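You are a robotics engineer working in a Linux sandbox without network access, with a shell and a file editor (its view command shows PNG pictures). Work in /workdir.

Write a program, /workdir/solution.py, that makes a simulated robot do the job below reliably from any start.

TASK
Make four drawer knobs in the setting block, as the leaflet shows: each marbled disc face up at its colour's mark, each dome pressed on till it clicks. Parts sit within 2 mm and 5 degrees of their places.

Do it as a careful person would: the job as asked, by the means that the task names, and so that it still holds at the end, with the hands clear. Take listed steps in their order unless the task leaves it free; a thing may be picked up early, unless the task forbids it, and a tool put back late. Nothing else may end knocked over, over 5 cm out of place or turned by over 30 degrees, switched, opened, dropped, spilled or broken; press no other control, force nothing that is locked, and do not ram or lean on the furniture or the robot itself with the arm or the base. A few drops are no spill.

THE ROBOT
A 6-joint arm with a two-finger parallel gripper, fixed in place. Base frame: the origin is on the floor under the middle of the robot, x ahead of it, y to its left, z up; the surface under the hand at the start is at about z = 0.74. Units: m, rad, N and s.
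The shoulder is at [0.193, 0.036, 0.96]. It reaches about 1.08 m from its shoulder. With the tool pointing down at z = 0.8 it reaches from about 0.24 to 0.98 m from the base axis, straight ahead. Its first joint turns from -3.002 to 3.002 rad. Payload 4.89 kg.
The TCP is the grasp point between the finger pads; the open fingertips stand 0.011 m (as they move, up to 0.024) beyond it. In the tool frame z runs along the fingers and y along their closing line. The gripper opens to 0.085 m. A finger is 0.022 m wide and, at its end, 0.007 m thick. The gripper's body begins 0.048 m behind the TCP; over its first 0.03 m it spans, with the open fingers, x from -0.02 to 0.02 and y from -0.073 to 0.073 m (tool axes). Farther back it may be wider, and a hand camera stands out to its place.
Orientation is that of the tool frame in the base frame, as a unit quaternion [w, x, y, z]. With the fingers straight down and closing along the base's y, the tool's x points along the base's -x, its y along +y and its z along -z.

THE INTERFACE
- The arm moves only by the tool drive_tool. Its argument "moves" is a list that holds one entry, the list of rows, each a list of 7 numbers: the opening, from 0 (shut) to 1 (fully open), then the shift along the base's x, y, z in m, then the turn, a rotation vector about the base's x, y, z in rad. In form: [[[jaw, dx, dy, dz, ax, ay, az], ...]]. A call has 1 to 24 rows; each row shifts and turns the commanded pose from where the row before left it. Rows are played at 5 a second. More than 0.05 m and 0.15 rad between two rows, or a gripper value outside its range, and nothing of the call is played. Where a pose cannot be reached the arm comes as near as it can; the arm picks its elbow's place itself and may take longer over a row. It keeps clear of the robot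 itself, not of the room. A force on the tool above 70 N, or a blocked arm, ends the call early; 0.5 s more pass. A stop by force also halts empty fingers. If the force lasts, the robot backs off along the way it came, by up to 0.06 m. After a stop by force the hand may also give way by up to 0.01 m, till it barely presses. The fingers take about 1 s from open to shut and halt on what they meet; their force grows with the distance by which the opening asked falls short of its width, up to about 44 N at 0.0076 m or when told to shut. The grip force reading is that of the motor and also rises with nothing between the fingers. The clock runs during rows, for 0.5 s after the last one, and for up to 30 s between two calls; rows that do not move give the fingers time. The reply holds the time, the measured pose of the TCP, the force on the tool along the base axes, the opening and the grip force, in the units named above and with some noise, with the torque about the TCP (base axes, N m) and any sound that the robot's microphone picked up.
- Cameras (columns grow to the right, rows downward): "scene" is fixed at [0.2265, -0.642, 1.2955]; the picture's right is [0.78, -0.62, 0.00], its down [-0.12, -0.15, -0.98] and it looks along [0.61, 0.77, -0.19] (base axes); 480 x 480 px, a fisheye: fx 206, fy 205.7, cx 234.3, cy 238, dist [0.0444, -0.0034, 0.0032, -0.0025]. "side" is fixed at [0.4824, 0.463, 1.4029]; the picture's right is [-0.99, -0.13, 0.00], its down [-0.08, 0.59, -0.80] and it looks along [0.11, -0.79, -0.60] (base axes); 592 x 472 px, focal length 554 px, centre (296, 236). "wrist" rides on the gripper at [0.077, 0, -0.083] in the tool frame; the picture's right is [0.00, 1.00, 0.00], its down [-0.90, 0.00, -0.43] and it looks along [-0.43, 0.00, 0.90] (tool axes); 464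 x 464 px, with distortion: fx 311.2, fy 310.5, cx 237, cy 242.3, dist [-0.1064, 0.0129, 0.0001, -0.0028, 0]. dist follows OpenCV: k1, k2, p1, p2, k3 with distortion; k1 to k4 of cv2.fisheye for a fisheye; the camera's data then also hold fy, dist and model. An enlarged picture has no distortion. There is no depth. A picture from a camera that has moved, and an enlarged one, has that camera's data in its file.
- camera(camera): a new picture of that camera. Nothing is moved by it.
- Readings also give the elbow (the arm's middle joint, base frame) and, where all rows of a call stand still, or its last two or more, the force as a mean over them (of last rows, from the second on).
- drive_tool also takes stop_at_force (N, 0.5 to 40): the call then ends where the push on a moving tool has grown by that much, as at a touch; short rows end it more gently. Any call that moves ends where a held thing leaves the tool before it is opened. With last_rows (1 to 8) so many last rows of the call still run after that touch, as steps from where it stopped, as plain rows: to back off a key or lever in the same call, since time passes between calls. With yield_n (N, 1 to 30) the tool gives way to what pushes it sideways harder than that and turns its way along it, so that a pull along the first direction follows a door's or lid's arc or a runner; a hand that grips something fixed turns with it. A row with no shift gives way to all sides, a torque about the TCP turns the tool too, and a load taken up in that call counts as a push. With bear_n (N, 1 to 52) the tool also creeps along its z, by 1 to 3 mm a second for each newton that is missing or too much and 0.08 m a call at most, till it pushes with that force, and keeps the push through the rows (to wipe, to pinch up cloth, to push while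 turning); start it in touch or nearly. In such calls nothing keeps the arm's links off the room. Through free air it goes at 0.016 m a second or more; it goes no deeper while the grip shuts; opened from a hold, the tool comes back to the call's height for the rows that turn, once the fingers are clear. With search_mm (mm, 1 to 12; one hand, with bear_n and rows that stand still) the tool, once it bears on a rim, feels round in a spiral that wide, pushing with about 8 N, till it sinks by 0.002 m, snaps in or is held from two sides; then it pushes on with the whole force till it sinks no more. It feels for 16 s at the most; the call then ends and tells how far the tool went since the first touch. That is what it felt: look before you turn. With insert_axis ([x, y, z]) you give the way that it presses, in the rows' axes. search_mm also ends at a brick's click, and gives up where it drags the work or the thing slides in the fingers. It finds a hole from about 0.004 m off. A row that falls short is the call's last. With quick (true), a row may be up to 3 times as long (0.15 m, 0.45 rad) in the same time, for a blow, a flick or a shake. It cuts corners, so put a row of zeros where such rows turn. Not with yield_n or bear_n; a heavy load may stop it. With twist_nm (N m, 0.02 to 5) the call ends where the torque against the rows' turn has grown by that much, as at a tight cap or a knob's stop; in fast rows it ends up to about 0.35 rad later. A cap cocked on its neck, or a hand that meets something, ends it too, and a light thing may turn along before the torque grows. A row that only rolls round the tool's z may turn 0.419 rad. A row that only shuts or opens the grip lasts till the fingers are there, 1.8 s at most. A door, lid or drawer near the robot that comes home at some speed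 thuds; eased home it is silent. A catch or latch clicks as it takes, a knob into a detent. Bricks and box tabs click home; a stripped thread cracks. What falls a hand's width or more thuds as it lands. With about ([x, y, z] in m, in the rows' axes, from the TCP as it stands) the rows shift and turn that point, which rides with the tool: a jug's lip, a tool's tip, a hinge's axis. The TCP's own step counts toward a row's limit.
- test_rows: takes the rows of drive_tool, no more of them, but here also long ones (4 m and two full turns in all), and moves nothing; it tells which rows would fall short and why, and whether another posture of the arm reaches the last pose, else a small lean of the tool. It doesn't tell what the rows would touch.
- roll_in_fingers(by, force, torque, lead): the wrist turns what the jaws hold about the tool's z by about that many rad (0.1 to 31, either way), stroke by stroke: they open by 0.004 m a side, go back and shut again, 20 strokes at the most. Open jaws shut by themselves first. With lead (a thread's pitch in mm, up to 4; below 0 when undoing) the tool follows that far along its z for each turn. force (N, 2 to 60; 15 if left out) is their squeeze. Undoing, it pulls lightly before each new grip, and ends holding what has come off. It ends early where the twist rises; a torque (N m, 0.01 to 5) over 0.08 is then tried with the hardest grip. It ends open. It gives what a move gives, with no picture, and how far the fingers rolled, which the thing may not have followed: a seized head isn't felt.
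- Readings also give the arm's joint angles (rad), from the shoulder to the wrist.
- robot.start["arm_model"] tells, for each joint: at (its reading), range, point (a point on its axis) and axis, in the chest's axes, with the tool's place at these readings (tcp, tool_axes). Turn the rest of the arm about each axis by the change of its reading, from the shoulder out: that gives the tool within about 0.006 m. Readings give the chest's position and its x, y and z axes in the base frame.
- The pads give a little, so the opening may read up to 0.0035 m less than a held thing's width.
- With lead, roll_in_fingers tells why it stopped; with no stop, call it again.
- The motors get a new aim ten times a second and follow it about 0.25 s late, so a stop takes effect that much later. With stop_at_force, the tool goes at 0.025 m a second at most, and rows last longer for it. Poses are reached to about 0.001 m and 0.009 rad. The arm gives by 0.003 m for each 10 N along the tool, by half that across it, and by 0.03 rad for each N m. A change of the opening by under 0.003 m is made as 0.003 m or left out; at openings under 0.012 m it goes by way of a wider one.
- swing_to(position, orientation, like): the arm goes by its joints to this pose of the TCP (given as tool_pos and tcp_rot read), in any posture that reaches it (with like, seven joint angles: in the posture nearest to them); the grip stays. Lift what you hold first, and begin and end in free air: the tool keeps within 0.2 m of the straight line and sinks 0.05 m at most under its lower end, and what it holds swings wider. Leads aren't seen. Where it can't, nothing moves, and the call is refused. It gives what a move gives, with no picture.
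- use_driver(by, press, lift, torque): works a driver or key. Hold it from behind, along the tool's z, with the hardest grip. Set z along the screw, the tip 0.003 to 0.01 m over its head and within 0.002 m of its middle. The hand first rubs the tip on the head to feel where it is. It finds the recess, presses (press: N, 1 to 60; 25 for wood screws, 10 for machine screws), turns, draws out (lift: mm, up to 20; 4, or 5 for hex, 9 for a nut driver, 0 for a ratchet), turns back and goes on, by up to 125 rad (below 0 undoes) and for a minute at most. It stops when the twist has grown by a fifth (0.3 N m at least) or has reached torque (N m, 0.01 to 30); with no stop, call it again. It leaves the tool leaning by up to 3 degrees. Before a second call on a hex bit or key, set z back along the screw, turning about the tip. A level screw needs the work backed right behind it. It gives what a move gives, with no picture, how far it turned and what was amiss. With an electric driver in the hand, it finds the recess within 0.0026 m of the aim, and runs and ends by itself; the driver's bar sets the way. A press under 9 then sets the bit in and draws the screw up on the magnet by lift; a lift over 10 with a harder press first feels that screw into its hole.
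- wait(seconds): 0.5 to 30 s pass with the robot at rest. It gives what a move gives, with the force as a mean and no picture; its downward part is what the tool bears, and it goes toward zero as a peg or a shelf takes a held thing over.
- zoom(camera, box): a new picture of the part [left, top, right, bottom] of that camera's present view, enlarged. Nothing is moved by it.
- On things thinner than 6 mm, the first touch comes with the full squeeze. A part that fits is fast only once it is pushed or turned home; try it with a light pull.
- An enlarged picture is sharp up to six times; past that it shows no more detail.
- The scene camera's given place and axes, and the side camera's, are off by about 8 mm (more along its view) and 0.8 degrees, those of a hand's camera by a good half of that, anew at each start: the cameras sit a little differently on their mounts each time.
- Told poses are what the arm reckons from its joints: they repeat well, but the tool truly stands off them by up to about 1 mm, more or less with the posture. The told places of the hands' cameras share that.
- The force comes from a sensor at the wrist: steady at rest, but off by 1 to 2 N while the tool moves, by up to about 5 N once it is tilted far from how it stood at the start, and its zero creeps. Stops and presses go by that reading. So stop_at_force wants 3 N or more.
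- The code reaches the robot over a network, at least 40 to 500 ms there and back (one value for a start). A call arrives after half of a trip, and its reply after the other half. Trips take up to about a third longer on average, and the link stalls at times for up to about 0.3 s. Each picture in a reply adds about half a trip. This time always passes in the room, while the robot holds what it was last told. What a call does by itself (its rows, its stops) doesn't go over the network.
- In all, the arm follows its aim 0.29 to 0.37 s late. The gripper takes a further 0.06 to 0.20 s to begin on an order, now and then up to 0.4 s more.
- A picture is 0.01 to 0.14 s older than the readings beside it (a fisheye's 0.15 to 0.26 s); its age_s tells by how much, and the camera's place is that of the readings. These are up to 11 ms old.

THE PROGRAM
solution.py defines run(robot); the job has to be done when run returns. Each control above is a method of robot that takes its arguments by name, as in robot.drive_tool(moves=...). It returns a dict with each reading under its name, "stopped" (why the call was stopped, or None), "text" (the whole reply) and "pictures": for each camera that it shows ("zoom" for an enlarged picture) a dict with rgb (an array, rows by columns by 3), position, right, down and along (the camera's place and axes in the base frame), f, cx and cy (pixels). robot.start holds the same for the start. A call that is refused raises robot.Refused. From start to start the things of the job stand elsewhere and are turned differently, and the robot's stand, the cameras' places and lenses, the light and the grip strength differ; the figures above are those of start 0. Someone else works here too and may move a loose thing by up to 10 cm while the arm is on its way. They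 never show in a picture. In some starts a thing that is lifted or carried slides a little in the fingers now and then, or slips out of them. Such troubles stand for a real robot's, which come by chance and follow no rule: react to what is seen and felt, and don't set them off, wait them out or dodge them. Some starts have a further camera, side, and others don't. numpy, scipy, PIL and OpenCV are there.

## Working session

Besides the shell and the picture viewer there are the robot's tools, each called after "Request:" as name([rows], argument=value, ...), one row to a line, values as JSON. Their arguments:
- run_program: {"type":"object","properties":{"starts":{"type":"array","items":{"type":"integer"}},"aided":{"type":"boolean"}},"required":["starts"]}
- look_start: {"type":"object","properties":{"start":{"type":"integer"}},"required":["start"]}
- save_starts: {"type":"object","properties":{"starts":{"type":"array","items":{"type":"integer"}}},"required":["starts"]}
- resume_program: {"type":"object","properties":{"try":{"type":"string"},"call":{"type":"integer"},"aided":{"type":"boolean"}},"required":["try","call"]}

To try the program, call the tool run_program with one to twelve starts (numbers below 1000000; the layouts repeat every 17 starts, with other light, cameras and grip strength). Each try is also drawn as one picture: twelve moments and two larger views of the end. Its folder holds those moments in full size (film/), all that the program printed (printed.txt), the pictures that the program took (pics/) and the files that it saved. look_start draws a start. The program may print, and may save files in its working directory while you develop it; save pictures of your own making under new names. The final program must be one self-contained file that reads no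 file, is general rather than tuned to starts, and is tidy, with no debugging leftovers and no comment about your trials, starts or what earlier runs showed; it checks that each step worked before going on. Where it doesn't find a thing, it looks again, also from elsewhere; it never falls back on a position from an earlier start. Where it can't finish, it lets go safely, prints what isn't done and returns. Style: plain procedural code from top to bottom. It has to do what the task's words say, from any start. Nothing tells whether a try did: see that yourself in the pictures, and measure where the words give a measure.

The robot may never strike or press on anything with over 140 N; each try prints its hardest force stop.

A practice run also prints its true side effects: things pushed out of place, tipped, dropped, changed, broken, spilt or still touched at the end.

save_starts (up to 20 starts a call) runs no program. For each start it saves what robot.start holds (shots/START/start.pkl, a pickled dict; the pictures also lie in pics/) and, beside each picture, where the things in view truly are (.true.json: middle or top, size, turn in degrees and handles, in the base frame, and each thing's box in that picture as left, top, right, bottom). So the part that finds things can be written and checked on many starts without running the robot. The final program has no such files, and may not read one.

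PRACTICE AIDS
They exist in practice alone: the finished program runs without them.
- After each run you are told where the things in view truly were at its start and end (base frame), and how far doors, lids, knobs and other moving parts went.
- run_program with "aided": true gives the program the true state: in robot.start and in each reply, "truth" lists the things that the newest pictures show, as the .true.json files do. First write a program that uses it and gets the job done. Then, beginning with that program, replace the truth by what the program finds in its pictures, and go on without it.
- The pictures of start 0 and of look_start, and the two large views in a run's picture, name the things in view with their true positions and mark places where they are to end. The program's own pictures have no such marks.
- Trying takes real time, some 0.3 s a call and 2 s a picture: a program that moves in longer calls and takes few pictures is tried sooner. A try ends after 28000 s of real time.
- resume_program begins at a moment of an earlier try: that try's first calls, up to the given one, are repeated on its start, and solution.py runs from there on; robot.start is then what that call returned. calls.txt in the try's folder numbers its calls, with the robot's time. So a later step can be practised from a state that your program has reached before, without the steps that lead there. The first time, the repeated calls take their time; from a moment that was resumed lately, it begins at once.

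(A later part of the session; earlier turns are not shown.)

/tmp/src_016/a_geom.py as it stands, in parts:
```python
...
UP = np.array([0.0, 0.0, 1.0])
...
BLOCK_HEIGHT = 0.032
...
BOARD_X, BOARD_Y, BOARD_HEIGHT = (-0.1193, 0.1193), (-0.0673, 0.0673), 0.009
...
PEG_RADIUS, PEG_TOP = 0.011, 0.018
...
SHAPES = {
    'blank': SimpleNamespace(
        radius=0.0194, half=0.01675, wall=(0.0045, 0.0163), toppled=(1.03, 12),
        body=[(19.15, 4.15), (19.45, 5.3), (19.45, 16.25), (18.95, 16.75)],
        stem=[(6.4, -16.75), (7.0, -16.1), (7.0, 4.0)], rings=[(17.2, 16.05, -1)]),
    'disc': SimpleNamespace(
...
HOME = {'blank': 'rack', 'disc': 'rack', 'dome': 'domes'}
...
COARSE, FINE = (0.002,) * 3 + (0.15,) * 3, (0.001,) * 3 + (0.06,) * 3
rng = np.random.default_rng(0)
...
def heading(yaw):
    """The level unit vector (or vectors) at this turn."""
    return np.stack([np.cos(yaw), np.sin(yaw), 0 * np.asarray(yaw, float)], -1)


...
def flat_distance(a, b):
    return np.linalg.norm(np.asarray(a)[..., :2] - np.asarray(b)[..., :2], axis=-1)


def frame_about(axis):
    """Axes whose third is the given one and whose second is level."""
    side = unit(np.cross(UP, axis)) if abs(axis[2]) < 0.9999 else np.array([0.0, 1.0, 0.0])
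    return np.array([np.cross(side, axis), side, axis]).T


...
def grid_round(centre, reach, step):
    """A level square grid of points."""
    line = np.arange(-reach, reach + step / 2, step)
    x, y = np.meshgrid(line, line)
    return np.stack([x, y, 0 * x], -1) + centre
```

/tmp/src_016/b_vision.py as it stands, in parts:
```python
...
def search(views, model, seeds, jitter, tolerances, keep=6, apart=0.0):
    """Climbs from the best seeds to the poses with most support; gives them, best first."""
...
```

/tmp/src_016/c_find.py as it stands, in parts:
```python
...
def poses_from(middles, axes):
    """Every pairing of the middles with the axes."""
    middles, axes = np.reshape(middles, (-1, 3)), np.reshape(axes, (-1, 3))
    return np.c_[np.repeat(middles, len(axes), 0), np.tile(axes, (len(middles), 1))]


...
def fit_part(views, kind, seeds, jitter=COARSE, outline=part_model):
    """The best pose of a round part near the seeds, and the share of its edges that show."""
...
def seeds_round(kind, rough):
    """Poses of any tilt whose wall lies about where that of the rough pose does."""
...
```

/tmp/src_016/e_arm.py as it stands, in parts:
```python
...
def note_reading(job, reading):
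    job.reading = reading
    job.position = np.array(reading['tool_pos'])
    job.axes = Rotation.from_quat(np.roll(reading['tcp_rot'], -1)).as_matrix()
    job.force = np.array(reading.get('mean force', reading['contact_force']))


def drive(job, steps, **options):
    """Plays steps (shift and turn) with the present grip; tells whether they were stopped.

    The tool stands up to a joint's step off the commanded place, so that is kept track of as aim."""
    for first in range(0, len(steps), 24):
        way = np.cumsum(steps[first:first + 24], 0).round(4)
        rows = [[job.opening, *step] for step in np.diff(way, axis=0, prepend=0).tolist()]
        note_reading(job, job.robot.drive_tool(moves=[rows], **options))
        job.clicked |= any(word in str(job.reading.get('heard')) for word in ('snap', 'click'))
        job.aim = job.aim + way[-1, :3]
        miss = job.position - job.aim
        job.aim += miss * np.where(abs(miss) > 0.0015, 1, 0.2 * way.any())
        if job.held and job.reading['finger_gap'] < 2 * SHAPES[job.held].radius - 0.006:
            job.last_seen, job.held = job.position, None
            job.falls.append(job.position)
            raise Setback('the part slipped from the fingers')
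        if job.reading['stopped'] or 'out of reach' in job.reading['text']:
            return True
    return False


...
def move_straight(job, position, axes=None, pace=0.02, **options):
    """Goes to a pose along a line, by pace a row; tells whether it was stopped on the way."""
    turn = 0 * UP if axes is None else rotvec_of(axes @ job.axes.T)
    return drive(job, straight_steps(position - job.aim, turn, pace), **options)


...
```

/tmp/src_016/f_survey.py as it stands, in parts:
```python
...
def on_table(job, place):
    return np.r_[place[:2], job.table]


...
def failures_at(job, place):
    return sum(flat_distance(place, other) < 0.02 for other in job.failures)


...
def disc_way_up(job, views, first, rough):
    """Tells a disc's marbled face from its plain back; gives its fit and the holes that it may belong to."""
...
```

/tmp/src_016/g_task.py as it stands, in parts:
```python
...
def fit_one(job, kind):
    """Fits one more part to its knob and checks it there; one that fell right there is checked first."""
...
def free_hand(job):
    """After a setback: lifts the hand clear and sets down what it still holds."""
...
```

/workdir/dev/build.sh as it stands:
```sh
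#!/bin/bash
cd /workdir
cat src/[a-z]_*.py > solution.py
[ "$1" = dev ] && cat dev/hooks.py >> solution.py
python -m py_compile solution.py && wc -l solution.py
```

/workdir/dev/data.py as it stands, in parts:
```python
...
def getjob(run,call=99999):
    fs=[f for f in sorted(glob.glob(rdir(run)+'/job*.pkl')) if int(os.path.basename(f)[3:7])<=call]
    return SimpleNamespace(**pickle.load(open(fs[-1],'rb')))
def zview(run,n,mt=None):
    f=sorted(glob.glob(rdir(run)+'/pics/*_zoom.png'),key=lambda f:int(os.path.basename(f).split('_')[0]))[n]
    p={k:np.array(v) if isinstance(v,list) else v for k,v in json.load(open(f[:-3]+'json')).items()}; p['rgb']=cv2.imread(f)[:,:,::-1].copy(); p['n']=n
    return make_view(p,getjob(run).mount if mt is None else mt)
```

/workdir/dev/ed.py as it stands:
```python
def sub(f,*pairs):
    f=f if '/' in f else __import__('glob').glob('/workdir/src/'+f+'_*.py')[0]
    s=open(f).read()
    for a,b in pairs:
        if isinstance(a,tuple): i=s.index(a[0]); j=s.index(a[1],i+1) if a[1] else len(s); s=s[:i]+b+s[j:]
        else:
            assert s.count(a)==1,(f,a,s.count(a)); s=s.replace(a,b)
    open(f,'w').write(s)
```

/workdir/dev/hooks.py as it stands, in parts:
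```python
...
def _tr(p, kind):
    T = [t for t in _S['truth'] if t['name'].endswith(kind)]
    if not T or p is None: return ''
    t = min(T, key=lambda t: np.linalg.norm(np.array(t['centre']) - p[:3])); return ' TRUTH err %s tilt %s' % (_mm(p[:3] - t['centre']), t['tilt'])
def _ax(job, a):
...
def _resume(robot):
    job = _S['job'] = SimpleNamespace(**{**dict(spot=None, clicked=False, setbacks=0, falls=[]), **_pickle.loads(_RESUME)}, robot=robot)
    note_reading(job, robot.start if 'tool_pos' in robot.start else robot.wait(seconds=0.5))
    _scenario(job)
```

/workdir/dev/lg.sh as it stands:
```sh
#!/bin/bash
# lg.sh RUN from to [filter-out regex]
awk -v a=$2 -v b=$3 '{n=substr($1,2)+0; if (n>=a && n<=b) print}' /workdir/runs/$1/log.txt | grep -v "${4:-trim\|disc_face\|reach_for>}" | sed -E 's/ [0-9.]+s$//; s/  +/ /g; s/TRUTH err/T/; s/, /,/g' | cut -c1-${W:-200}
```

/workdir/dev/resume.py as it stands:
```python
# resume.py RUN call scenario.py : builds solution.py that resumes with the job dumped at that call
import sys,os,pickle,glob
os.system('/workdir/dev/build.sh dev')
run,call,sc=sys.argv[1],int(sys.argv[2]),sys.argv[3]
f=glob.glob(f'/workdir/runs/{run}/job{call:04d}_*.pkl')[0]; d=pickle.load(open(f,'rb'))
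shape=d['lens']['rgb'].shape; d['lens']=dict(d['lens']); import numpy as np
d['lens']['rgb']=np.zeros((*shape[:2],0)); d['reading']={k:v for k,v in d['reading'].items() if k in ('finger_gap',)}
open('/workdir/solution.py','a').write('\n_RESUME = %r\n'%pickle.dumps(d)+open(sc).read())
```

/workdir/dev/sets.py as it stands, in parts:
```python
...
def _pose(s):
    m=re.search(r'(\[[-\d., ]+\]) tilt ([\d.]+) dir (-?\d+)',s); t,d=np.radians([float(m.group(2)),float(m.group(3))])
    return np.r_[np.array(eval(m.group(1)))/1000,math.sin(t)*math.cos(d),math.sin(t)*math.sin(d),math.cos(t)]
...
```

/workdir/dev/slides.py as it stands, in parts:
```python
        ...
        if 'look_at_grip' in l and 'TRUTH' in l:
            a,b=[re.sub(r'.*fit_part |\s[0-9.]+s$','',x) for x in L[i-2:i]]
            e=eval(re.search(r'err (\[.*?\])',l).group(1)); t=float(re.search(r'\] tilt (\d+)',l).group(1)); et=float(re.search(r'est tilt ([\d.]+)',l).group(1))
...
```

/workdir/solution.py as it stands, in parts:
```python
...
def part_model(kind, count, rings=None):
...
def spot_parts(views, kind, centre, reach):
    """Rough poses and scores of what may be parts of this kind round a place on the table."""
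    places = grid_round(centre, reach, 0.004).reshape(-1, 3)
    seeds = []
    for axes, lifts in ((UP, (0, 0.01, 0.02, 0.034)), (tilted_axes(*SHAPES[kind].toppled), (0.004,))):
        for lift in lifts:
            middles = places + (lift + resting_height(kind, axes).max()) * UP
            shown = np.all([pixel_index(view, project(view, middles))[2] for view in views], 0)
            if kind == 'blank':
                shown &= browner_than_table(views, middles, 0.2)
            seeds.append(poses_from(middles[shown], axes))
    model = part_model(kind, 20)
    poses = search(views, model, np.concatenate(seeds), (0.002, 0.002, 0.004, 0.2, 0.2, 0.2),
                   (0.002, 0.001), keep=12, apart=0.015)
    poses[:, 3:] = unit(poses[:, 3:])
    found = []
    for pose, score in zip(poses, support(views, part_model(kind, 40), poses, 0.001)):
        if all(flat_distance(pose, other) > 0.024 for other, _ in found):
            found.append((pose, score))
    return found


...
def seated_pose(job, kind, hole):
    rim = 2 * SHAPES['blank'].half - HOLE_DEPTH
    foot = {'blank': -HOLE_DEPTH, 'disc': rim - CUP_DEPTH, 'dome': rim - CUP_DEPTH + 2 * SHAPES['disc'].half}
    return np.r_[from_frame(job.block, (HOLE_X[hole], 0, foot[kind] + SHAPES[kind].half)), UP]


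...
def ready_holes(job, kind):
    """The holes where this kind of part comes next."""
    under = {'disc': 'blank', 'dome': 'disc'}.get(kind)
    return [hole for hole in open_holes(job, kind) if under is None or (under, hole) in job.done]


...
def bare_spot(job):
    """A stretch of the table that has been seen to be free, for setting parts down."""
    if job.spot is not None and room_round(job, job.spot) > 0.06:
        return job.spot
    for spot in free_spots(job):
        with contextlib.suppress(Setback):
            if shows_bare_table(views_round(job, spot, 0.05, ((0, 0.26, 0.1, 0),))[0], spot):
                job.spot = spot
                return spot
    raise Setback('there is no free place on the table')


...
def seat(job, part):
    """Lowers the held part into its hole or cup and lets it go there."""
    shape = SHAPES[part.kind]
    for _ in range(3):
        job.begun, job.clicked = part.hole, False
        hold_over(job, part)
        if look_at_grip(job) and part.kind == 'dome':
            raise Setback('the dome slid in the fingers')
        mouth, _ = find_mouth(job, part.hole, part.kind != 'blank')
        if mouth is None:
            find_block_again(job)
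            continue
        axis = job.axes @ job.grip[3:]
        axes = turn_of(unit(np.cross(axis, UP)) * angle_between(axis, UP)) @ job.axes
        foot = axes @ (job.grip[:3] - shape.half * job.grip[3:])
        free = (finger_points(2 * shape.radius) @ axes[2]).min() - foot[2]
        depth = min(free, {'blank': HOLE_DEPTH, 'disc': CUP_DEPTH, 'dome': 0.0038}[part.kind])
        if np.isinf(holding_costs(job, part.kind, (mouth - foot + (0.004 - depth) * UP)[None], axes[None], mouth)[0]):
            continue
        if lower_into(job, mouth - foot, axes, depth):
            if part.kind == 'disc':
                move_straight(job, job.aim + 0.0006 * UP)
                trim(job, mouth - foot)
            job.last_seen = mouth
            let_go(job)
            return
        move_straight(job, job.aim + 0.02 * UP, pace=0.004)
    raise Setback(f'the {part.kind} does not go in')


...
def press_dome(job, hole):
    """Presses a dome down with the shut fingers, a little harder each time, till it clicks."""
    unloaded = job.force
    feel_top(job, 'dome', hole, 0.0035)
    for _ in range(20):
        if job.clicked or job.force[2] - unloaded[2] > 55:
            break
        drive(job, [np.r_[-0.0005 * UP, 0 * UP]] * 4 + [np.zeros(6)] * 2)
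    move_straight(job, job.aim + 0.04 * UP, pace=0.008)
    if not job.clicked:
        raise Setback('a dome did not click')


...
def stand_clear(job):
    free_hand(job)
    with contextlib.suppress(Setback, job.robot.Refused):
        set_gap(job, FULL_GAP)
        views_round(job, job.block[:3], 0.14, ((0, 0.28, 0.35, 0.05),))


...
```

```bash
cd /workdir && f() { sed -E 's/ [0-9.]+s$//; s/  +/ /g; s/TRUTH err/T/; s/, /,/g; s/runs.016_start//; s/.log.txt//; s/; the commanded.*//; s/out of reach,approached as far as the arm can: //' | cut -c1-${1:-150}; }; grep "out of reach" runs/016_start20/log.txt | f 170 | head -8; grep -B14 -A6 "put_down>" runs/016_start20/log.txt | grep -v "trim\|reach_for>" | f 170; echo; grep -A14 "inspect.*tilt 5[0-9]\|inspect.*tilt 6[0-9]" runs/016_start18/log.txt | grep -v "reach_for>" | f | head -24; grep "fit_level" runs/016_start18/log.txt | grep " \[79[0-9]" | f
```

```text
c377 TEXT [66.6,-466.6,843.5] [1.3,0.2,-1.1] ["row 5 (row 5: the arm would meet the robot's body; short by 0.008 m and 0.105 rad)"]
c379 TEXT [68.8,-466.1,843.5] [0.8,0.7,-1.4] ["row 1 (row 1: the arm would meet the robot's body; short by 0.006 m and 0.07 rad)"]
c381 TEXT [68.8,-466.1,843.5] [1.1,0.4,-1.3] ["row 1 (row 1: the arm would meet the robot's body; short by 0.01 m and 0.087 rad)"]
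c441 TEXT [-4.8,-461.6,852.8] [1.3,-0.3,-0.5] ["row 6 (row 6: the arm would meet the robot's body; short by 0.006 m and 0.087 rad)"]
c444 TEXT [-4.7,-461.6,852.7] [0.9,0.0,0.1] ["row 1 (row 1: the arm would meet the robot's body; short by 0.008 m and 0.105 rad)"]
c446 TEXT [0.5,-458.8,848.6] [0.3,0.2,-0.8] ["row 2 (row 2: the arm would meet the robot's body; short by 0.009 m and 0.122 rad)"]
c448 TEXT [0.5,-458.8,848.6] [0.2,0.1,-0.2] ["row 1 (row 1: the arm would meet the robot's body; short by 0.009 m and 0.105 rad)"]
c450 TEXT [0.5,-458.6,848.5] [0.4,0.0,-0.4] ["row 1 (row 1: the arm would meet the robot's body; short by 0.007 m and 0.087 rad)"]
c475 TEST would fall short: row 18,19,20,21,22,23 (row 18: the arm would meet the robot's body; short by 0.02 m and 0.017 rad; no clear posture reaches the last pose from
c476 TEST would fall short: row 18,19,20,21,22,23 (row 18: the arm would meet the robot's body; short by 0.016 m and 0.087 rad; no clear posture reaches the last pose fro
c477 TEST would fall short: row 19,20,21,22,23 (row 19: the arm would meet the robot's body; short by 0.014 m and 0.07 rad; no clear posture reaches the last pose from he
c478 TEST would fall short: row 20,21,23 (row 20: the arm would meet the robot's body; short by 0.02 m and 0.0 rad; no clear posture reaches the last pose from here; it d
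c479 TEST would fall short: row 19,20,21,23 (row 19: the arm would meet the robot's body; short by 0.018 m and 0.087 rad; no clear posture reaches the last pose from here
c480 TEST would fall short: row 21,23 (row 21: the arm would meet the robot's body; short by 0.015 m and 0.087 rad; no clear posture reaches the last pose from here; it d
c481 TEST would fall short: row 18,19,20,21,22,23 (row 18: the arm would meet the robot's body; short by 0.01 m and 0.0 rad; no clear posture reaches the last pose from h
c483 reach_for [-14.6,-528.1,782.3] turn 72 lean [-0. 13.] grip [1.4,0.0,19.9] tilt 142.5 dir 0 seatable False
c484 fit_part [90] dome [-19.9,-525.7,763.3] tilt 24.3 dir 154 0.97 T [-0.9,-0.7,0.3] tilt 25 hover 0.0
c486 drv [-14.5,-528.5,800.5] [0.1,-0.2,0.3] gap 0.0417 
c487 drv [-14.5,-528.3,782.5] [0.2,-0.5,0.9] gap 0.0417 
c488 set_gap gap 0.0328 z 782.6 F [ 0.1 -0.3 1. ]
c489 pick_up gap 0.0328
c489 put_down> 
c490 fit_part [91] dome [1.7,-0.5,20.1] tilt 142.5 dir 0 0.97
c490 fit_part [91] dome [-6.5,-0.5,29.4] tilt 163.7 dir 0 0.96
c490 look_at_grip False turn 72 lean [-0. 13.] T [-0.2,-0.8,-0.1] tilt 24 est tilt 24.3
c494 drv [483.9,-346.7,781.1] [0.4,-0.8,1.4] gap 0.0328 
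c495 drv [483.9,-347.0,770.1] [0.3,-0.7,1.7] gap 0.0328 stopped in row 15: touch 
c497 put_down [477.4,-340.1,752.3] tilt 14.4 dir 130turn -11 lean [ 0. 23.]

c165 inspect ('[872.4,-127.9,755.0] tilt 59.7 dir -45',3)
c167 reach_for [882.2,-137.6,778.9] turn -35 lean [-0. 15.] grip [7.4,0.0,26.6] tilt 135.0 dir 180 seatable True
c168 fit_part [39] blank [871.8,-127.5,755.0] tilt 59.7 dir -45 0.86 T [-0.2,0.5,1.0] tilt 59 hover 0.0
c170 drv [882.0,-137.3,796.2] [-0.9,-0.3,0.1] gap 0.0473 
c171 drv [882.2,-137.3,779.2] [-0.9,-0.5,0.6] gap 0.0473 
c174 trim off [0.5,-0.1,0.3] aim [0.4,-0.2,0.3]
c175 set_gap gap 0.0385 z 779.3 F [-0.9 -0.3 0.2]
c176 pick_up gap 0.0385
c183 fit_part [40] blank [7.3,0.4,27.0] tilt 135.0 dir 180 0.76
c183 fit_part [40] blank [5.7,0.2,30.4] tilt 133.6 dir 180 0.95
c183 look_at_grip True turn -8 lean [ 0. -45.] T [1.8,-1.2,-1.4] tilt 1 est tilt 1.2
c184 fit_level [41] [672.7,-254.2,771.7] yaw 0.0 0.98
c186 drv [656.7,-245.8,816.8] [2.1,-0.6,-2.3] gap 0.0385 
c189 trim off [0.0,-0.3,2.7] aim [-0.0,0.0,2.9]
c33 fit_level [8,9,10,5,6,7] [791.1,-89.2,739.7] yaw 45.1 0.59
c39 fit_level [11,12] [790.3,-89.7,739.7] yaw 225.1 0.88
c78 fit_level [19,20] [790.4,-89.8,739.7] yaw 225.1 0.91
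c119 fit_level [27,28] [790.5,-90.1,739.7] yaw 225.1 0.92
c159 fit_level [35,36] [790.5,-90.0,739.7] yaw 225.1 0.93
c159 fit_level [35,36] [790.0,-89.6,739.7] yaw 225.1 0.94
c203 fit_level [43,44] [790.6,-89.8,739.7] yaw 225.1 0.96
c203 fit_level [43,44] [790.0,-89.5,739.7] yaw 225.1 0.94
c250 fit_level [51,52] [790.6,-89.9,739.7] yaw 225.1 0.96
c250 fit_level [51,52] [790.0,-89.6,739.7] yaw 225.1 0.93
c299 fit_level [59,60] [790.3,-89.8,739.7] yaw 225.1 0.96
c347 fit_level [67,68] [790.2,-90.0,739.7] yaw 225.1 0.97
```

```bash
cd /workdir && W=170 dev/lg.sh 016_start18 347 385 "spot_parts\|reach_for>"
```

```text
c347 fit_level [67,68] [790.2,-90.0,739.7] yaw 225.1 0.97
c347 fit_level [67,68] [789.8,-89.5,739.7] yaw 225.1 0.95
c347 look_over 786,-37,745
c353 fit_part [69,70] disc [785.3,-40.5,752.5] tilt 35.0 dir -117 0.62 T [1.3,2.5,-7.5] tilt 0 hover -16.2
c353 fit_part [69,70] disc [784.5,-42.7,756.6] tilt 11.8 dir 163 0.59 T [0.5,0.3,-3.4] tilt 0 hover -4.6
c353 face_of gold 0.63 marb 1.41
c353 inspect ('[785.3,-40.5,752.5] tilt 35.0 dir -117',3)
c355 reach_for [783.3,-44.4,776.1] turn 67 lean [ -0. -35.] grip [10.0,0.0,21.8] tilt 180.0 dir 0 seatable True
c356 fit_part [71] disc [784.8,-40.8,752.5] tilt 35.0 dir -117 0.46 T [0.8,2.2,-7.5] tilt 0 hover -16.2
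c358 drv [783.0,-44.8,793.7] [-1.2,-0.5,0.4] gap 0.0411 
c359 drv [783.0,-44.6,773.3] [-1.3,-0.2,2.2] gap 0.0416 
c359 trim off [0.2,0.1,-2.8] aim [0.1,-0.0,-3.7]
c360 set_gap gap 0.0328 z 774.0 F [-1.8 -0. 5. ]
c361 pick_up gap 0.0328
c366 fit_part [72] disc [10.8,-0.3,19.4] tilt 180.0 dir 0 0.32
c366 fit_part [72] disc [5.8,0.1,13.6] tilt 144.8 dir 180 0.90
c366 look_at_grip True turn -7 lean [-0. 0.] T [0.4,-0.0,-0.3] tilt 35 est tilt 35.2
c367 fit_part [73] blank [672.8,-254.8,773.9] tilt 0.0 dir 0 0.96 T [-0.2,0.2,-1.1] tilt 0 hover -33.5
c369 drv [670.4,-253.5,819.5] [1.2,-0.6,-0.9] gap 0.0328 
c369 trim off [0.3,-0.1,12.4] aim [0.0,-0.1,12.2]
c370 drv [670.2,-253.3,816.5] [1.3,0.0,0.2] gap 0.0328 stopped in row 6: touch 
c370 lower_into True got -9.4 of -9.1 off [0.1,0.1]
c371 trim off [0.1,0.1,9.4] aim [0.1,0.0,9.9]
c376 fit_part [74] blank [672.7,-254.6,773.9] tilt 0.0 dir 0 0.97 T [-0.3,0.4,-1.1] tilt 0 hover -33.5
c379 drv [672.9,-255.1,814.8] [0.0,-0.1,-0.6] gap 0.0 
c380 drv [672.9,-255.0,809.7] [-0.5,0.3,0.6] gap 0.0 stopped in row 7: touch 
c380 touch -0.2
c381 face_of gold 0.68 marb 1.96
c381 fit_one DONE ('disc',3) t=555.0
c381 fit_one> dome
c381 look_over> dome[380.5,-495.5,739.7]
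```

```bash
cd /workdir && python - <<'E'
import sys; sys.path.insert(0,'/workdir/dev')
from ed import sub
sub('f',('''    pose, score = max(first, fit_part(plain, 'disc', seeds_round('disc', rough), FINE), key=lambda fit: fit[1])
''','''    level = [grid_round(on_table(job, rough) + (floor + SHAPES['disc'].half) * UP, 0.015, 0.0015)
             for floor in (0, BOARD_HEIGHT, PEG_TOP, BLOCK_HEIGHT)]
    pose, score = max(first, fit_part(plain, 'disc', seeds_round('disc', rough), FINE),
                      fit_part(views, 'disc', poses_from(level, UP), (0.001, 0.001, 0.001, 0, 0, 0)),
                      key=lambda fit: fit[1])
'''))
sub('g',('''    yield from reversed(job.falls)
    yield job.boards''','''    yield from reversed(job.falls)
    yield from [pose for other, pose in job.loose if other == kind]
    yield job.boards'''),
('"""Where a part was last, its board, where parts fell, the block, and the table round these."""','"""Where a part was last, its board, where parts fell or were seen, and the table round about."""'))
E
cat > dev/errs.py <<'E'
exec(open('/workdir/dev/sets.py').read())
# errs.py PATTERN : the last fit before each grasp against the truth
R={}
for f in sorted(glob.glob('/workdir/runs/%s/log.txt'%sys.argv[1])):
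    L=open(f).read().split('\n')
    for i,l in enumerate(L):
        if ' reach_for [' in l:
            m=re.search(r'fit_part \[\d+\] (\w+) .* tilt ([\d.]+) dir \S+ ([\d.]+) TRUTH err (\[.*?\]) tilt (\d+)',L[i+1])
            if not m: continue
            k,t,s,e,tt=m.groups(); e=np.array(eval(e)); R.setdefault(k,[]).append((float(s),np.hypot(*e[:2]),e[2],abs(float(t)-int(tt))))
            if float(s)<.62 or np.linalg.norm(e)>2.8 or abs(float(t)-int(tt))>5: print(f.split('/')[-2],L[i+1].split()[0],k,s,e,t,tt)
for k,v in R.items(): print(k,len(v),'q0,5,50,95,100',*[np.quantile(np.array(v)[:,j],[0,.05,.5,.95,1]) for j in range(4)])
E
python dev/errs.py '01[56]*'
```

```text
015_start2 c54 blank 0.95 [-0.4  2.  -0.8] 5.5 0
016_start18 c356 disc 0.46 [ 0.8  2.2 -7.5] 35.0 0
016_start40 c385 dome 0.04 [-48.2  32.9   5.8] 23.1 0
016_start42 c172 blank 0.89 [ 1.7 -0.7  2.3] 58.5 59
blank 110 q0,5,50,95,100 [0.75 0.86 0.97 0.98 0.99] [0.   0.17 0.66 1.58 2.04] [-2.   -1.35 -0.6   1.56  2.3 ] [0.  0.  0.  0.9 5.5]
disc 96 q0,5,50,95,100 [0.46 0.91 0.94 0.96 0.98] [0.1  0.2  0.61 1.76 2.34] [-7.5 -1.1 -0.1  0.7  0.8] [ 0.  0.  0.  0. 35.]
dome 145 q0,5,50,95,100 [0.04 0.74 0.89 0.98 0.98] [ 0.    0.22  0.82  1.56 58.36] [-1.2  -0.8   0.2   1.18  5.8 ] [ 0.    0.    0.    1.58 23.1 ]
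```

```bash
cd /workdir && python - <<'E'
import sys; sys.path.insert(0,'/workdir/dev')
from ed import sub
sub('f',(('''    ring = heading(np.arange(36)''','''    return least_gap'''),'''    shape = SHAPES[kind]
    ring = heading(np.arange(36) * math.pi / 18) @ frame_about(pose[3:]).T
    points = np.concatenate([pose[:3] + (radius * ring + height * pose[3:]) / 1000
                             for radius, height in shape.body + (shape.stem or [(8, -1000 * shape.half)])])
'''))
sub('g',("    if score < 0.35 or flat_distance(pose, part.pose) > 0.003:","    if score < (0.55 if failures_at(job, part.pose) < 2 else 0.35) or flat_distance(pose, part.pose) > 0.003:"))
E
cat > /tmp/t.py <<'E'
exec(open('dev/sets.py').read())
bad=0;N=0;S=[]
for f in sorted(glob.glob('runs/016*/log.txt')):
    run=os.path.dirname(f).split('/')[-1]; L=open(f).read().split('\n')
    for i,l in enumerate(L):
        m=re.search(r'c(\d+) +fit_part (\[\d+, \d+\]) disc (.*) TRUTH err (\[.*?\])',l)
        if m and 'look_over' in L[i-1] and 'gold' in L[i+2]:
            job=getjob(run,int(m.group(1))); true=_pose(m.group(3))[:3]-np.array(eval(m.group(4)))/1000
            V=[zview(run,n) for n in eval(m.group(2))]
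            for trial in range(2):
                rough=np.r_[np.array(eval(L[i-1].split()[2]))/1000,UP] if trial==0 else np.r_[true+rng.normal(size=3)*(.004,.004,.008),UP]
                first=fit_part(V,'disc',seeds_round('disc',rough),FINE)
                p,s,h=disc_way_up(job,V,first,rough); N+=1; S.append(s)
                if np.linalg.norm(p[:3]-true)>.003 or p[5]<.995 or h!=[3]: print(run,(p[:3]-true)*1000,p[3:],s,h)
print(N,np.quantile(S,[0,.1,.5]))
E
python /tmp/t.py
```

```text
24 [0.82 0.82 0.84]
```

```bash
cd /workdir && ls runs/016_start17/job*fit* | head -5; cat > /tmp/sc3.py <<'E'
_CAP = 420
def _scenario(job):
    for kind, db, dr in (('blank', (0.06, 0.05, 0, 0.2), (-0.05, 0.07, 0, 0.2)), ('disc', (-0.07, 0.03, 0, -0.3), (0.04, -0.08, 0, -0.3)), ('dome', (0.01, 0.01, 0, 0.0), (-0.07, 0.06, 0, 0.3))):
        job.block = job.block + db
        job.boards[HOME[kind]] = job.boards[HOME[kind]] + dr
        for _ in range(2):
            try: fit_one(job, kind); break
            except Setback as e: print(e); free_hand(job)
E
python dev/resume.py 016_start17 $(ls runs/016_start17/job*fit* | sed -n 3p | sed -E 's/.*job0*([0-9]+)_.*/\1/') /tmp/sc3.py
```

```text
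runs/016_start17/job0033_fit.pkl
runs/016_start17/job0070_fit.pkl
runs/016_start17/job0108_fit.pkl
runs/016_start17/job0150_fit.pkl
runs/016_start17/job0186_fit.pkl
1735 solution.py
```

Request:
resume_program(try="016_start17", call=108, aided=true)

```text
start 17: the program ran to its end; ended at 379 s after 186 calls; force stops 0; side effects: none; picture: runs/017_start17/film.png
truly, at the start (base frame, m): knob setting block middle [0.604, -0.298, 0.756], turned -99.0 degrees; brass knob blank middle [0.887, -0.057, 0.766], turned -135.0 degrees; teal marbled disc middle [0.746, -0.089, 0.76], turned -135.0 degrees; brass knob blank middle [0.842, -0.101, 0.766], turned -135.0 degrees; purple marbled disc middle [0.829, -0.008, 0.76], turned -85.0 degrees; brass knob blank middle [0.798, -0.145, 0.766], turned -135.0 degrees; pink marbled disc middle [0.705, -0.13, 0.76], turned -35.0 degrees; brass knob blank middle [0.753, -0.189, 0.766], turned -135.0 degrees; gold marbled disc middle [0.787, -0.049, 0.76], turned 15.0 degrees; clear dome middle [0.442, -0.401, 0.757], turned 78.0 degrees; clear dome middle [0.315, -0.518, 0.757], turned 114.0 degrees; clear dome middle [0.467, -0.501, 0.757], turned -88.0 degrees; clear dome middle [0.401, -0.547, 0.763], turned 24.0 degrees
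truly, at the end (base frame, m): knob setting block middle [0.604, -0.298, 0.756], turned -99.0 degrees; brass knob blank middle [0.617, -0.269, 0.775], turned -176.0 degrees; teal marbled disc middle [0.746, -0.089, 0.76], turned -135.0 degrees; brass knob blank middle [0.607, -0.33, 0.775], turned -164.0 degrees; purple marbled disc middle [0.616, -0.269, 0.784], turned -120.0 degrees; brass knob blank middle [0.597, -0.391, 0.775], turned -166.0 degrees; pink marbled disc middle [0.705, -0.13, 0.76], turned -35.0 degrees; brass knob blank middle [0.753, -0.189, 0.766], turned -135.0 degrees; gold marbled disc middle [0.787, -0.049, 0.76], turned 15.0 degrees; clear dome middle [0.617, -0.269, 0.795], turned 49.0 degrees; clear dome middle [0.315, -0.518, 0.757], turned 114.0 degrees; clear dome middle [0.467, -0.501, 0.757], turned -88.0 degrees; clear dome middle [0.401, -0.547, 0.763], turned 24.0 degrees; blanks board middle [0.793, -0.096, 0.75], turned -135.0 degrees; knob leaflet middle [0.844, -0.427, 0.873], turned -124.0 degrees; dome board middle [0.404, -0.488, 0.749], turned -126.0 degrees
```

```bash
cd /workdir && W=150 dev/lg.sh 017_start17 0 500 'trim\|reach_for>\|spot_parts\|drv\|fit_part\|face_of\|set_gap' | head -70
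```

```text
c0 fit_one> blank
c0 look_over> blank[743.7,-25.7,739.7]
c7 fit_level [0,1] [794.3,-96.2,739.7] yaw 224.6 0.81
c7 fit_level [0,1] [793.6,-95.4,739.7] yaw 224.7 0.80
c7 look_over 887,-58,766 | 756,-191,765
c13 inspect ('[887.2,-57.1,765.0] tilt 0.0 dir 0',1)
c15 reach_for [887.2,-57.1,789.7] turn -6 lean [0. 0.] grip [0.0,0.0,24.6] tilt 180.0 dir 0 seatable True
c21 pick_up gap 0.0384
c26 look_at_grip False turn -10 lean [0. 0.] T [-0.7,0.1,-0.7] tilt 0 est tilt 0.1
c27 fit_level [6] [671.1,-220.9,771.7] yaw 0.0 0.24
c30 fit_level [7] [612.0,-299.2,771.7] yaw -98.6 0.96
c33 fit_level [8] [611.9,-299.2,771.7] yaw -98.6 0.98
c33 find_block_again [611.9,-299.2,771.7] yaw -98.6
c40 look_at_grip False turn -14 lean [-0. -0.] T [-0.0,0.8,-0.9] tilt 0 est tilt 0.3
c41 fit_level [10] [616.2,-268.3,771.7] yaw 0.0 0.94
c44 lower_into True got 14.0 of 14.5 off [-0.1,-0.1]
c49 fit_one DONE ('blank',1) t=200.0
c49 fit_one> disc
c49 look_over> disc[833.6,-175.4,739.7]
c56 fit_level [12,13] [793.7,-95.8,739.7] yaw 224.8 0.92
c56 fit_level [12,13] [793.4,-96.1,739.7] yaw 224.8 0.86
c56 look_over 746,-89,762 | 828,-8,762 | 705,-130,761 | 788,-49,761
c62 inspect None
c68 inspect ('[828.7,-7.8,759.7] tilt 0.0 dir 0',1)
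c70 reach_for [828.7,-7.8,779.5] turn -9 lean [0. 0.] grip [0.0,0.0,19.8] tilt 180.0 dir 0 seatable True
c79 pick_up gap 0.0328
c84 look_at_grip False turn -14 lean [ 0. -0.] T [-0.1,-0.0,0.2] tilt 1 est tilt 0.3
c88 fit_level [21] [612.6,-298.8,771.7] yaw -98.6 0.88
c91 fit_level [22] [611.7,-298.9,771.7] yaw -98.6 0.98
c91 find_block_again [611.7,-298.9,771.7] yaw -98.6
c98 look_at_grip False turn -14 lean [ 0. -0.] T [-0.4,0.3,-0.2] tilt 1 est tilt 0.3
c102 lower_into True got -1.8 of -1.4 off [0.3,-0.2]
c115 touch -0.3
c116 fit_one DONE ('disc',1) t=287.4
c116 fit_one> dome
c116 look_over> dome[335.7,-428.6,739.7]
c123 fit_level [26,27] [405.5,-488.3,739.7] yaw 233.9 0.96
c123 fit_level [26,27] [404.7,-487.2,739.7] yaw 233.9 0.86
c123 look_over 442,-401,758 | 469,-502,760 | 315,-517,757
c132 inspect ('[441.8,-400.7,757.1] tilt 0.0 dir 0',1)
c134 reach_for [441.8,-400.7,777.5] turn 36 lean [0. 0.] grip [0.0,0.0,20.4] tilt 180.0 dir 0 seatable True
c142 pick_up gap 0.0336
c147 look_at_grip False turn -15 lean [-0. -0.] T [0.1,0.1,-0.4] tilt 1 est tilt 0.3
c151 fit_level [34] [612.3,-299.3,771.7] yaw -98.6 0.97
c154 fit_level [35] [611.9,-299.2,771.7] yaw -98.6 0.98
c154 find_block_again [611.9,-299.2,771.7] yaw -98.6
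c161 look_at_grip False turn -14 lean [ 0. -0.] T [-1.0,1.0,-0.3] tilt 0 est tilt 0.5
c168 lower_into True got 3.0 of 3.8 off [0.3,0.3]
c177 touch 1.7
c186 fit_one DONE ('dome',1) t=378.6
```

```bash
cd /workdir; grep -c "job.clicked |= any" src/e_arm.py; python - <<'E'
import sys; sys.path.insert(0,'/workdir/dev')
from ed import sub
sub('c',('''    model = part_model(kind, 20)
    poses = search(views, model, np.concatenate(seeds), (0.002, 0.002, 0.004, 0.2, 0.2, 0.2),''','''    seeds = np.concatenate(seeds)
    if not len(seeds):
        return []
    poses = search(views, part_model(kind, 20), seeds, (0.002, 0.002, 0.004, 0.2, 0.2, 0.2),'''))
sub('e',('''        job.clicked |= any(word in str(job.reading.get('heard')) for word in ('snap', 'click'))
''','''        if any(word in str(job.reading.get('heard')) for word in ('snap', 'click')):
            job.clicked |= {hole for hole in ready_holes(job, 'dome')
                            if flat_distance(job.position, seated_pose(job, 'dome', hole)) < 0.02}
'''))
sub('g',("job.begun, job.clicked = part.hole, False","job.begun = part.hole"),
("        if job.clicked or job.force","        if hole in job.clicked or job.force"),
("    if not job.clicked:","    if hole not in job.clicked:"),
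("clicked=False","clicked=set()"),
('''        with contextlib.suppress(Setback):
            move_straight(job, raised''','''        with contextlib.suppress(Setback, job.robot.Refused):
            move_straight(job, raised'''),
('''    with contextlib.suppress(Setback):
        move_straight(job, on_table''','''    with contextlib.suppress(Setback, job.robot.Refused):
        move_straight(job, on_table'''))
sub('/workdir/dev/hooks.py',("    note_reading(job, robot.start if","    job.clicked = set()\n    note_reading(job, robot.start if"))
E
dev/build.sh; cat > dev/lint.py <<'E'
import ast,re,builtins
s=open('/workdir/solution.py').read(); t=ast.parse(s)
loads=[n.id for n in ast.walk(t) if isinstance(n,ast.Name) and isinstance(n.ctx,ast.Load)]
top=set()
for n in t.body:
    if isinstance(n,(ast.FunctionDef,ast.ClassDef)): top.add(n.name)
    elif isinstance(n,(ast.Import,ast.ImportFrom)): top|={a.asname or a.name for a in n.names}
    else: top|={x.id for x in ast.walk(n) if isinstance(x,ast.Name) and isinstance(x.ctx,ast.Store)}
print('unused',[x for x in top if x not in loads])
for f in t.body:
    if isinstance(f,ast.FunctionDef):
        st={x.id for x in ast.walk(f) if isinstance(x,ast.Name) and isinstance(x.ctx,ast.Store)}|{a.arg for a in ast.walk(f) if isinstance(a,ast.arg)}|{x.name for x in ast.walk(f) if isinstance(x,ast.FunctionDef) and x is not f}
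        ld={x.id for x in ast.walk(f) if isinstance(x,ast.Name) and isinstance(x.ctx,ast.Load)}
        u=st-ld-{'_'}; m=ld-st-top-set(dir(builtins)); sh=st&top-{'x','y'}
        if u or m or sh: print(f.name,'unused',u,'missing',m,'shadow',sh)
print('long',[(i+1,len(l)) for i,l in enumerate(s.split('\n')) if len(l)>120], 'lines',s.count('\n'))
print(re.findall(r'.*(?:trial\b|start \d|earlier|debug|truth|open\().*',s), re.search(r'\n\n\n\n',s))
E
python dev/lint.py
```

```text
1
1656 solution.py
unused ['run']
line_model unused set() missing set() shadow {'facing'}
pick_up unused {'model'} missing set() shadow set()
survey unused set() missing {'setback'} shadow set()
fit_all unused set() missing {'setback'} shadow set()
long [] lines 1656
[] None
```

```bash
cd /workdir && ls && wc -l src/*.py solution.py && python dev/lint.py; grep -n "width, model" src/*.py; grep -n "facing" src/b_vision.py
```

```text
__pycache__
dev
my
pics
runs
shots
solution.py
src
start0
   141 src/a_geom.py
   327 src/b_vision.py
   160 src/c_find.py
   150 src/d_room.py
   198 src/e_arm.py
   211 src/f_survey.py
   469 src/g_task.py
  1656 solution.py
  3312 total
unused ['run']
line_model unused set() missing set() shadow {'facing'}
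pick_up unused {'model'} missing set() shadow set()
survey unused set() missing {'setback'} shadow set()
fit_all unused set() missing {'setback'} shadow set()
long [] lines 1656
[] None
src/g_task.py:92:    width, model = 2 * SHAPES[part.kind].radius, part_model(part.kind, 72)
187:    """The model of closed lines on a level thing; of feet, only the sides facing the camera show."""
195:        facing = (np.cross(UP, along) * (view.eye - points)).sum(-1) > 0
196:        return points, along * (always | facing)[..., None], np.full(len(starts), tint)
```

```bash
cd /workdir; cat dev/build.sh; cat dev/sum.sh
```

```text
#!/bin/bash
cd /workdir
cat src/[a-z]_*.py > solution.py
[ "$1" = dev ] && cat dev/hooks.py >> solution.py
python -m py_compile solution.py && wc -l solution.py
#!/bin/bash
# sum.sh RUN : one line per start
for d in $(ls -dv /workdir/runs/$1_start*); do f=$d/log.txt; echo -n "${d##*start}: "; for k in "since the first:bear" "sweep_rim:sweep" "look_at_grip True:slid" "inspect None:none" "find_block_again:again" "out of reach:oor" "put_down>:put" "SETBACK:SB" "DONE:done" "snap:snap" "thud:thud"; do n=$(grep -c "${k%%:*}" $f); [ $n != 0 ] && echo -n "${k##*:} $n, "; done; echo "last $(tail -1 $f | cut -d' ' -f1)"; done
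```

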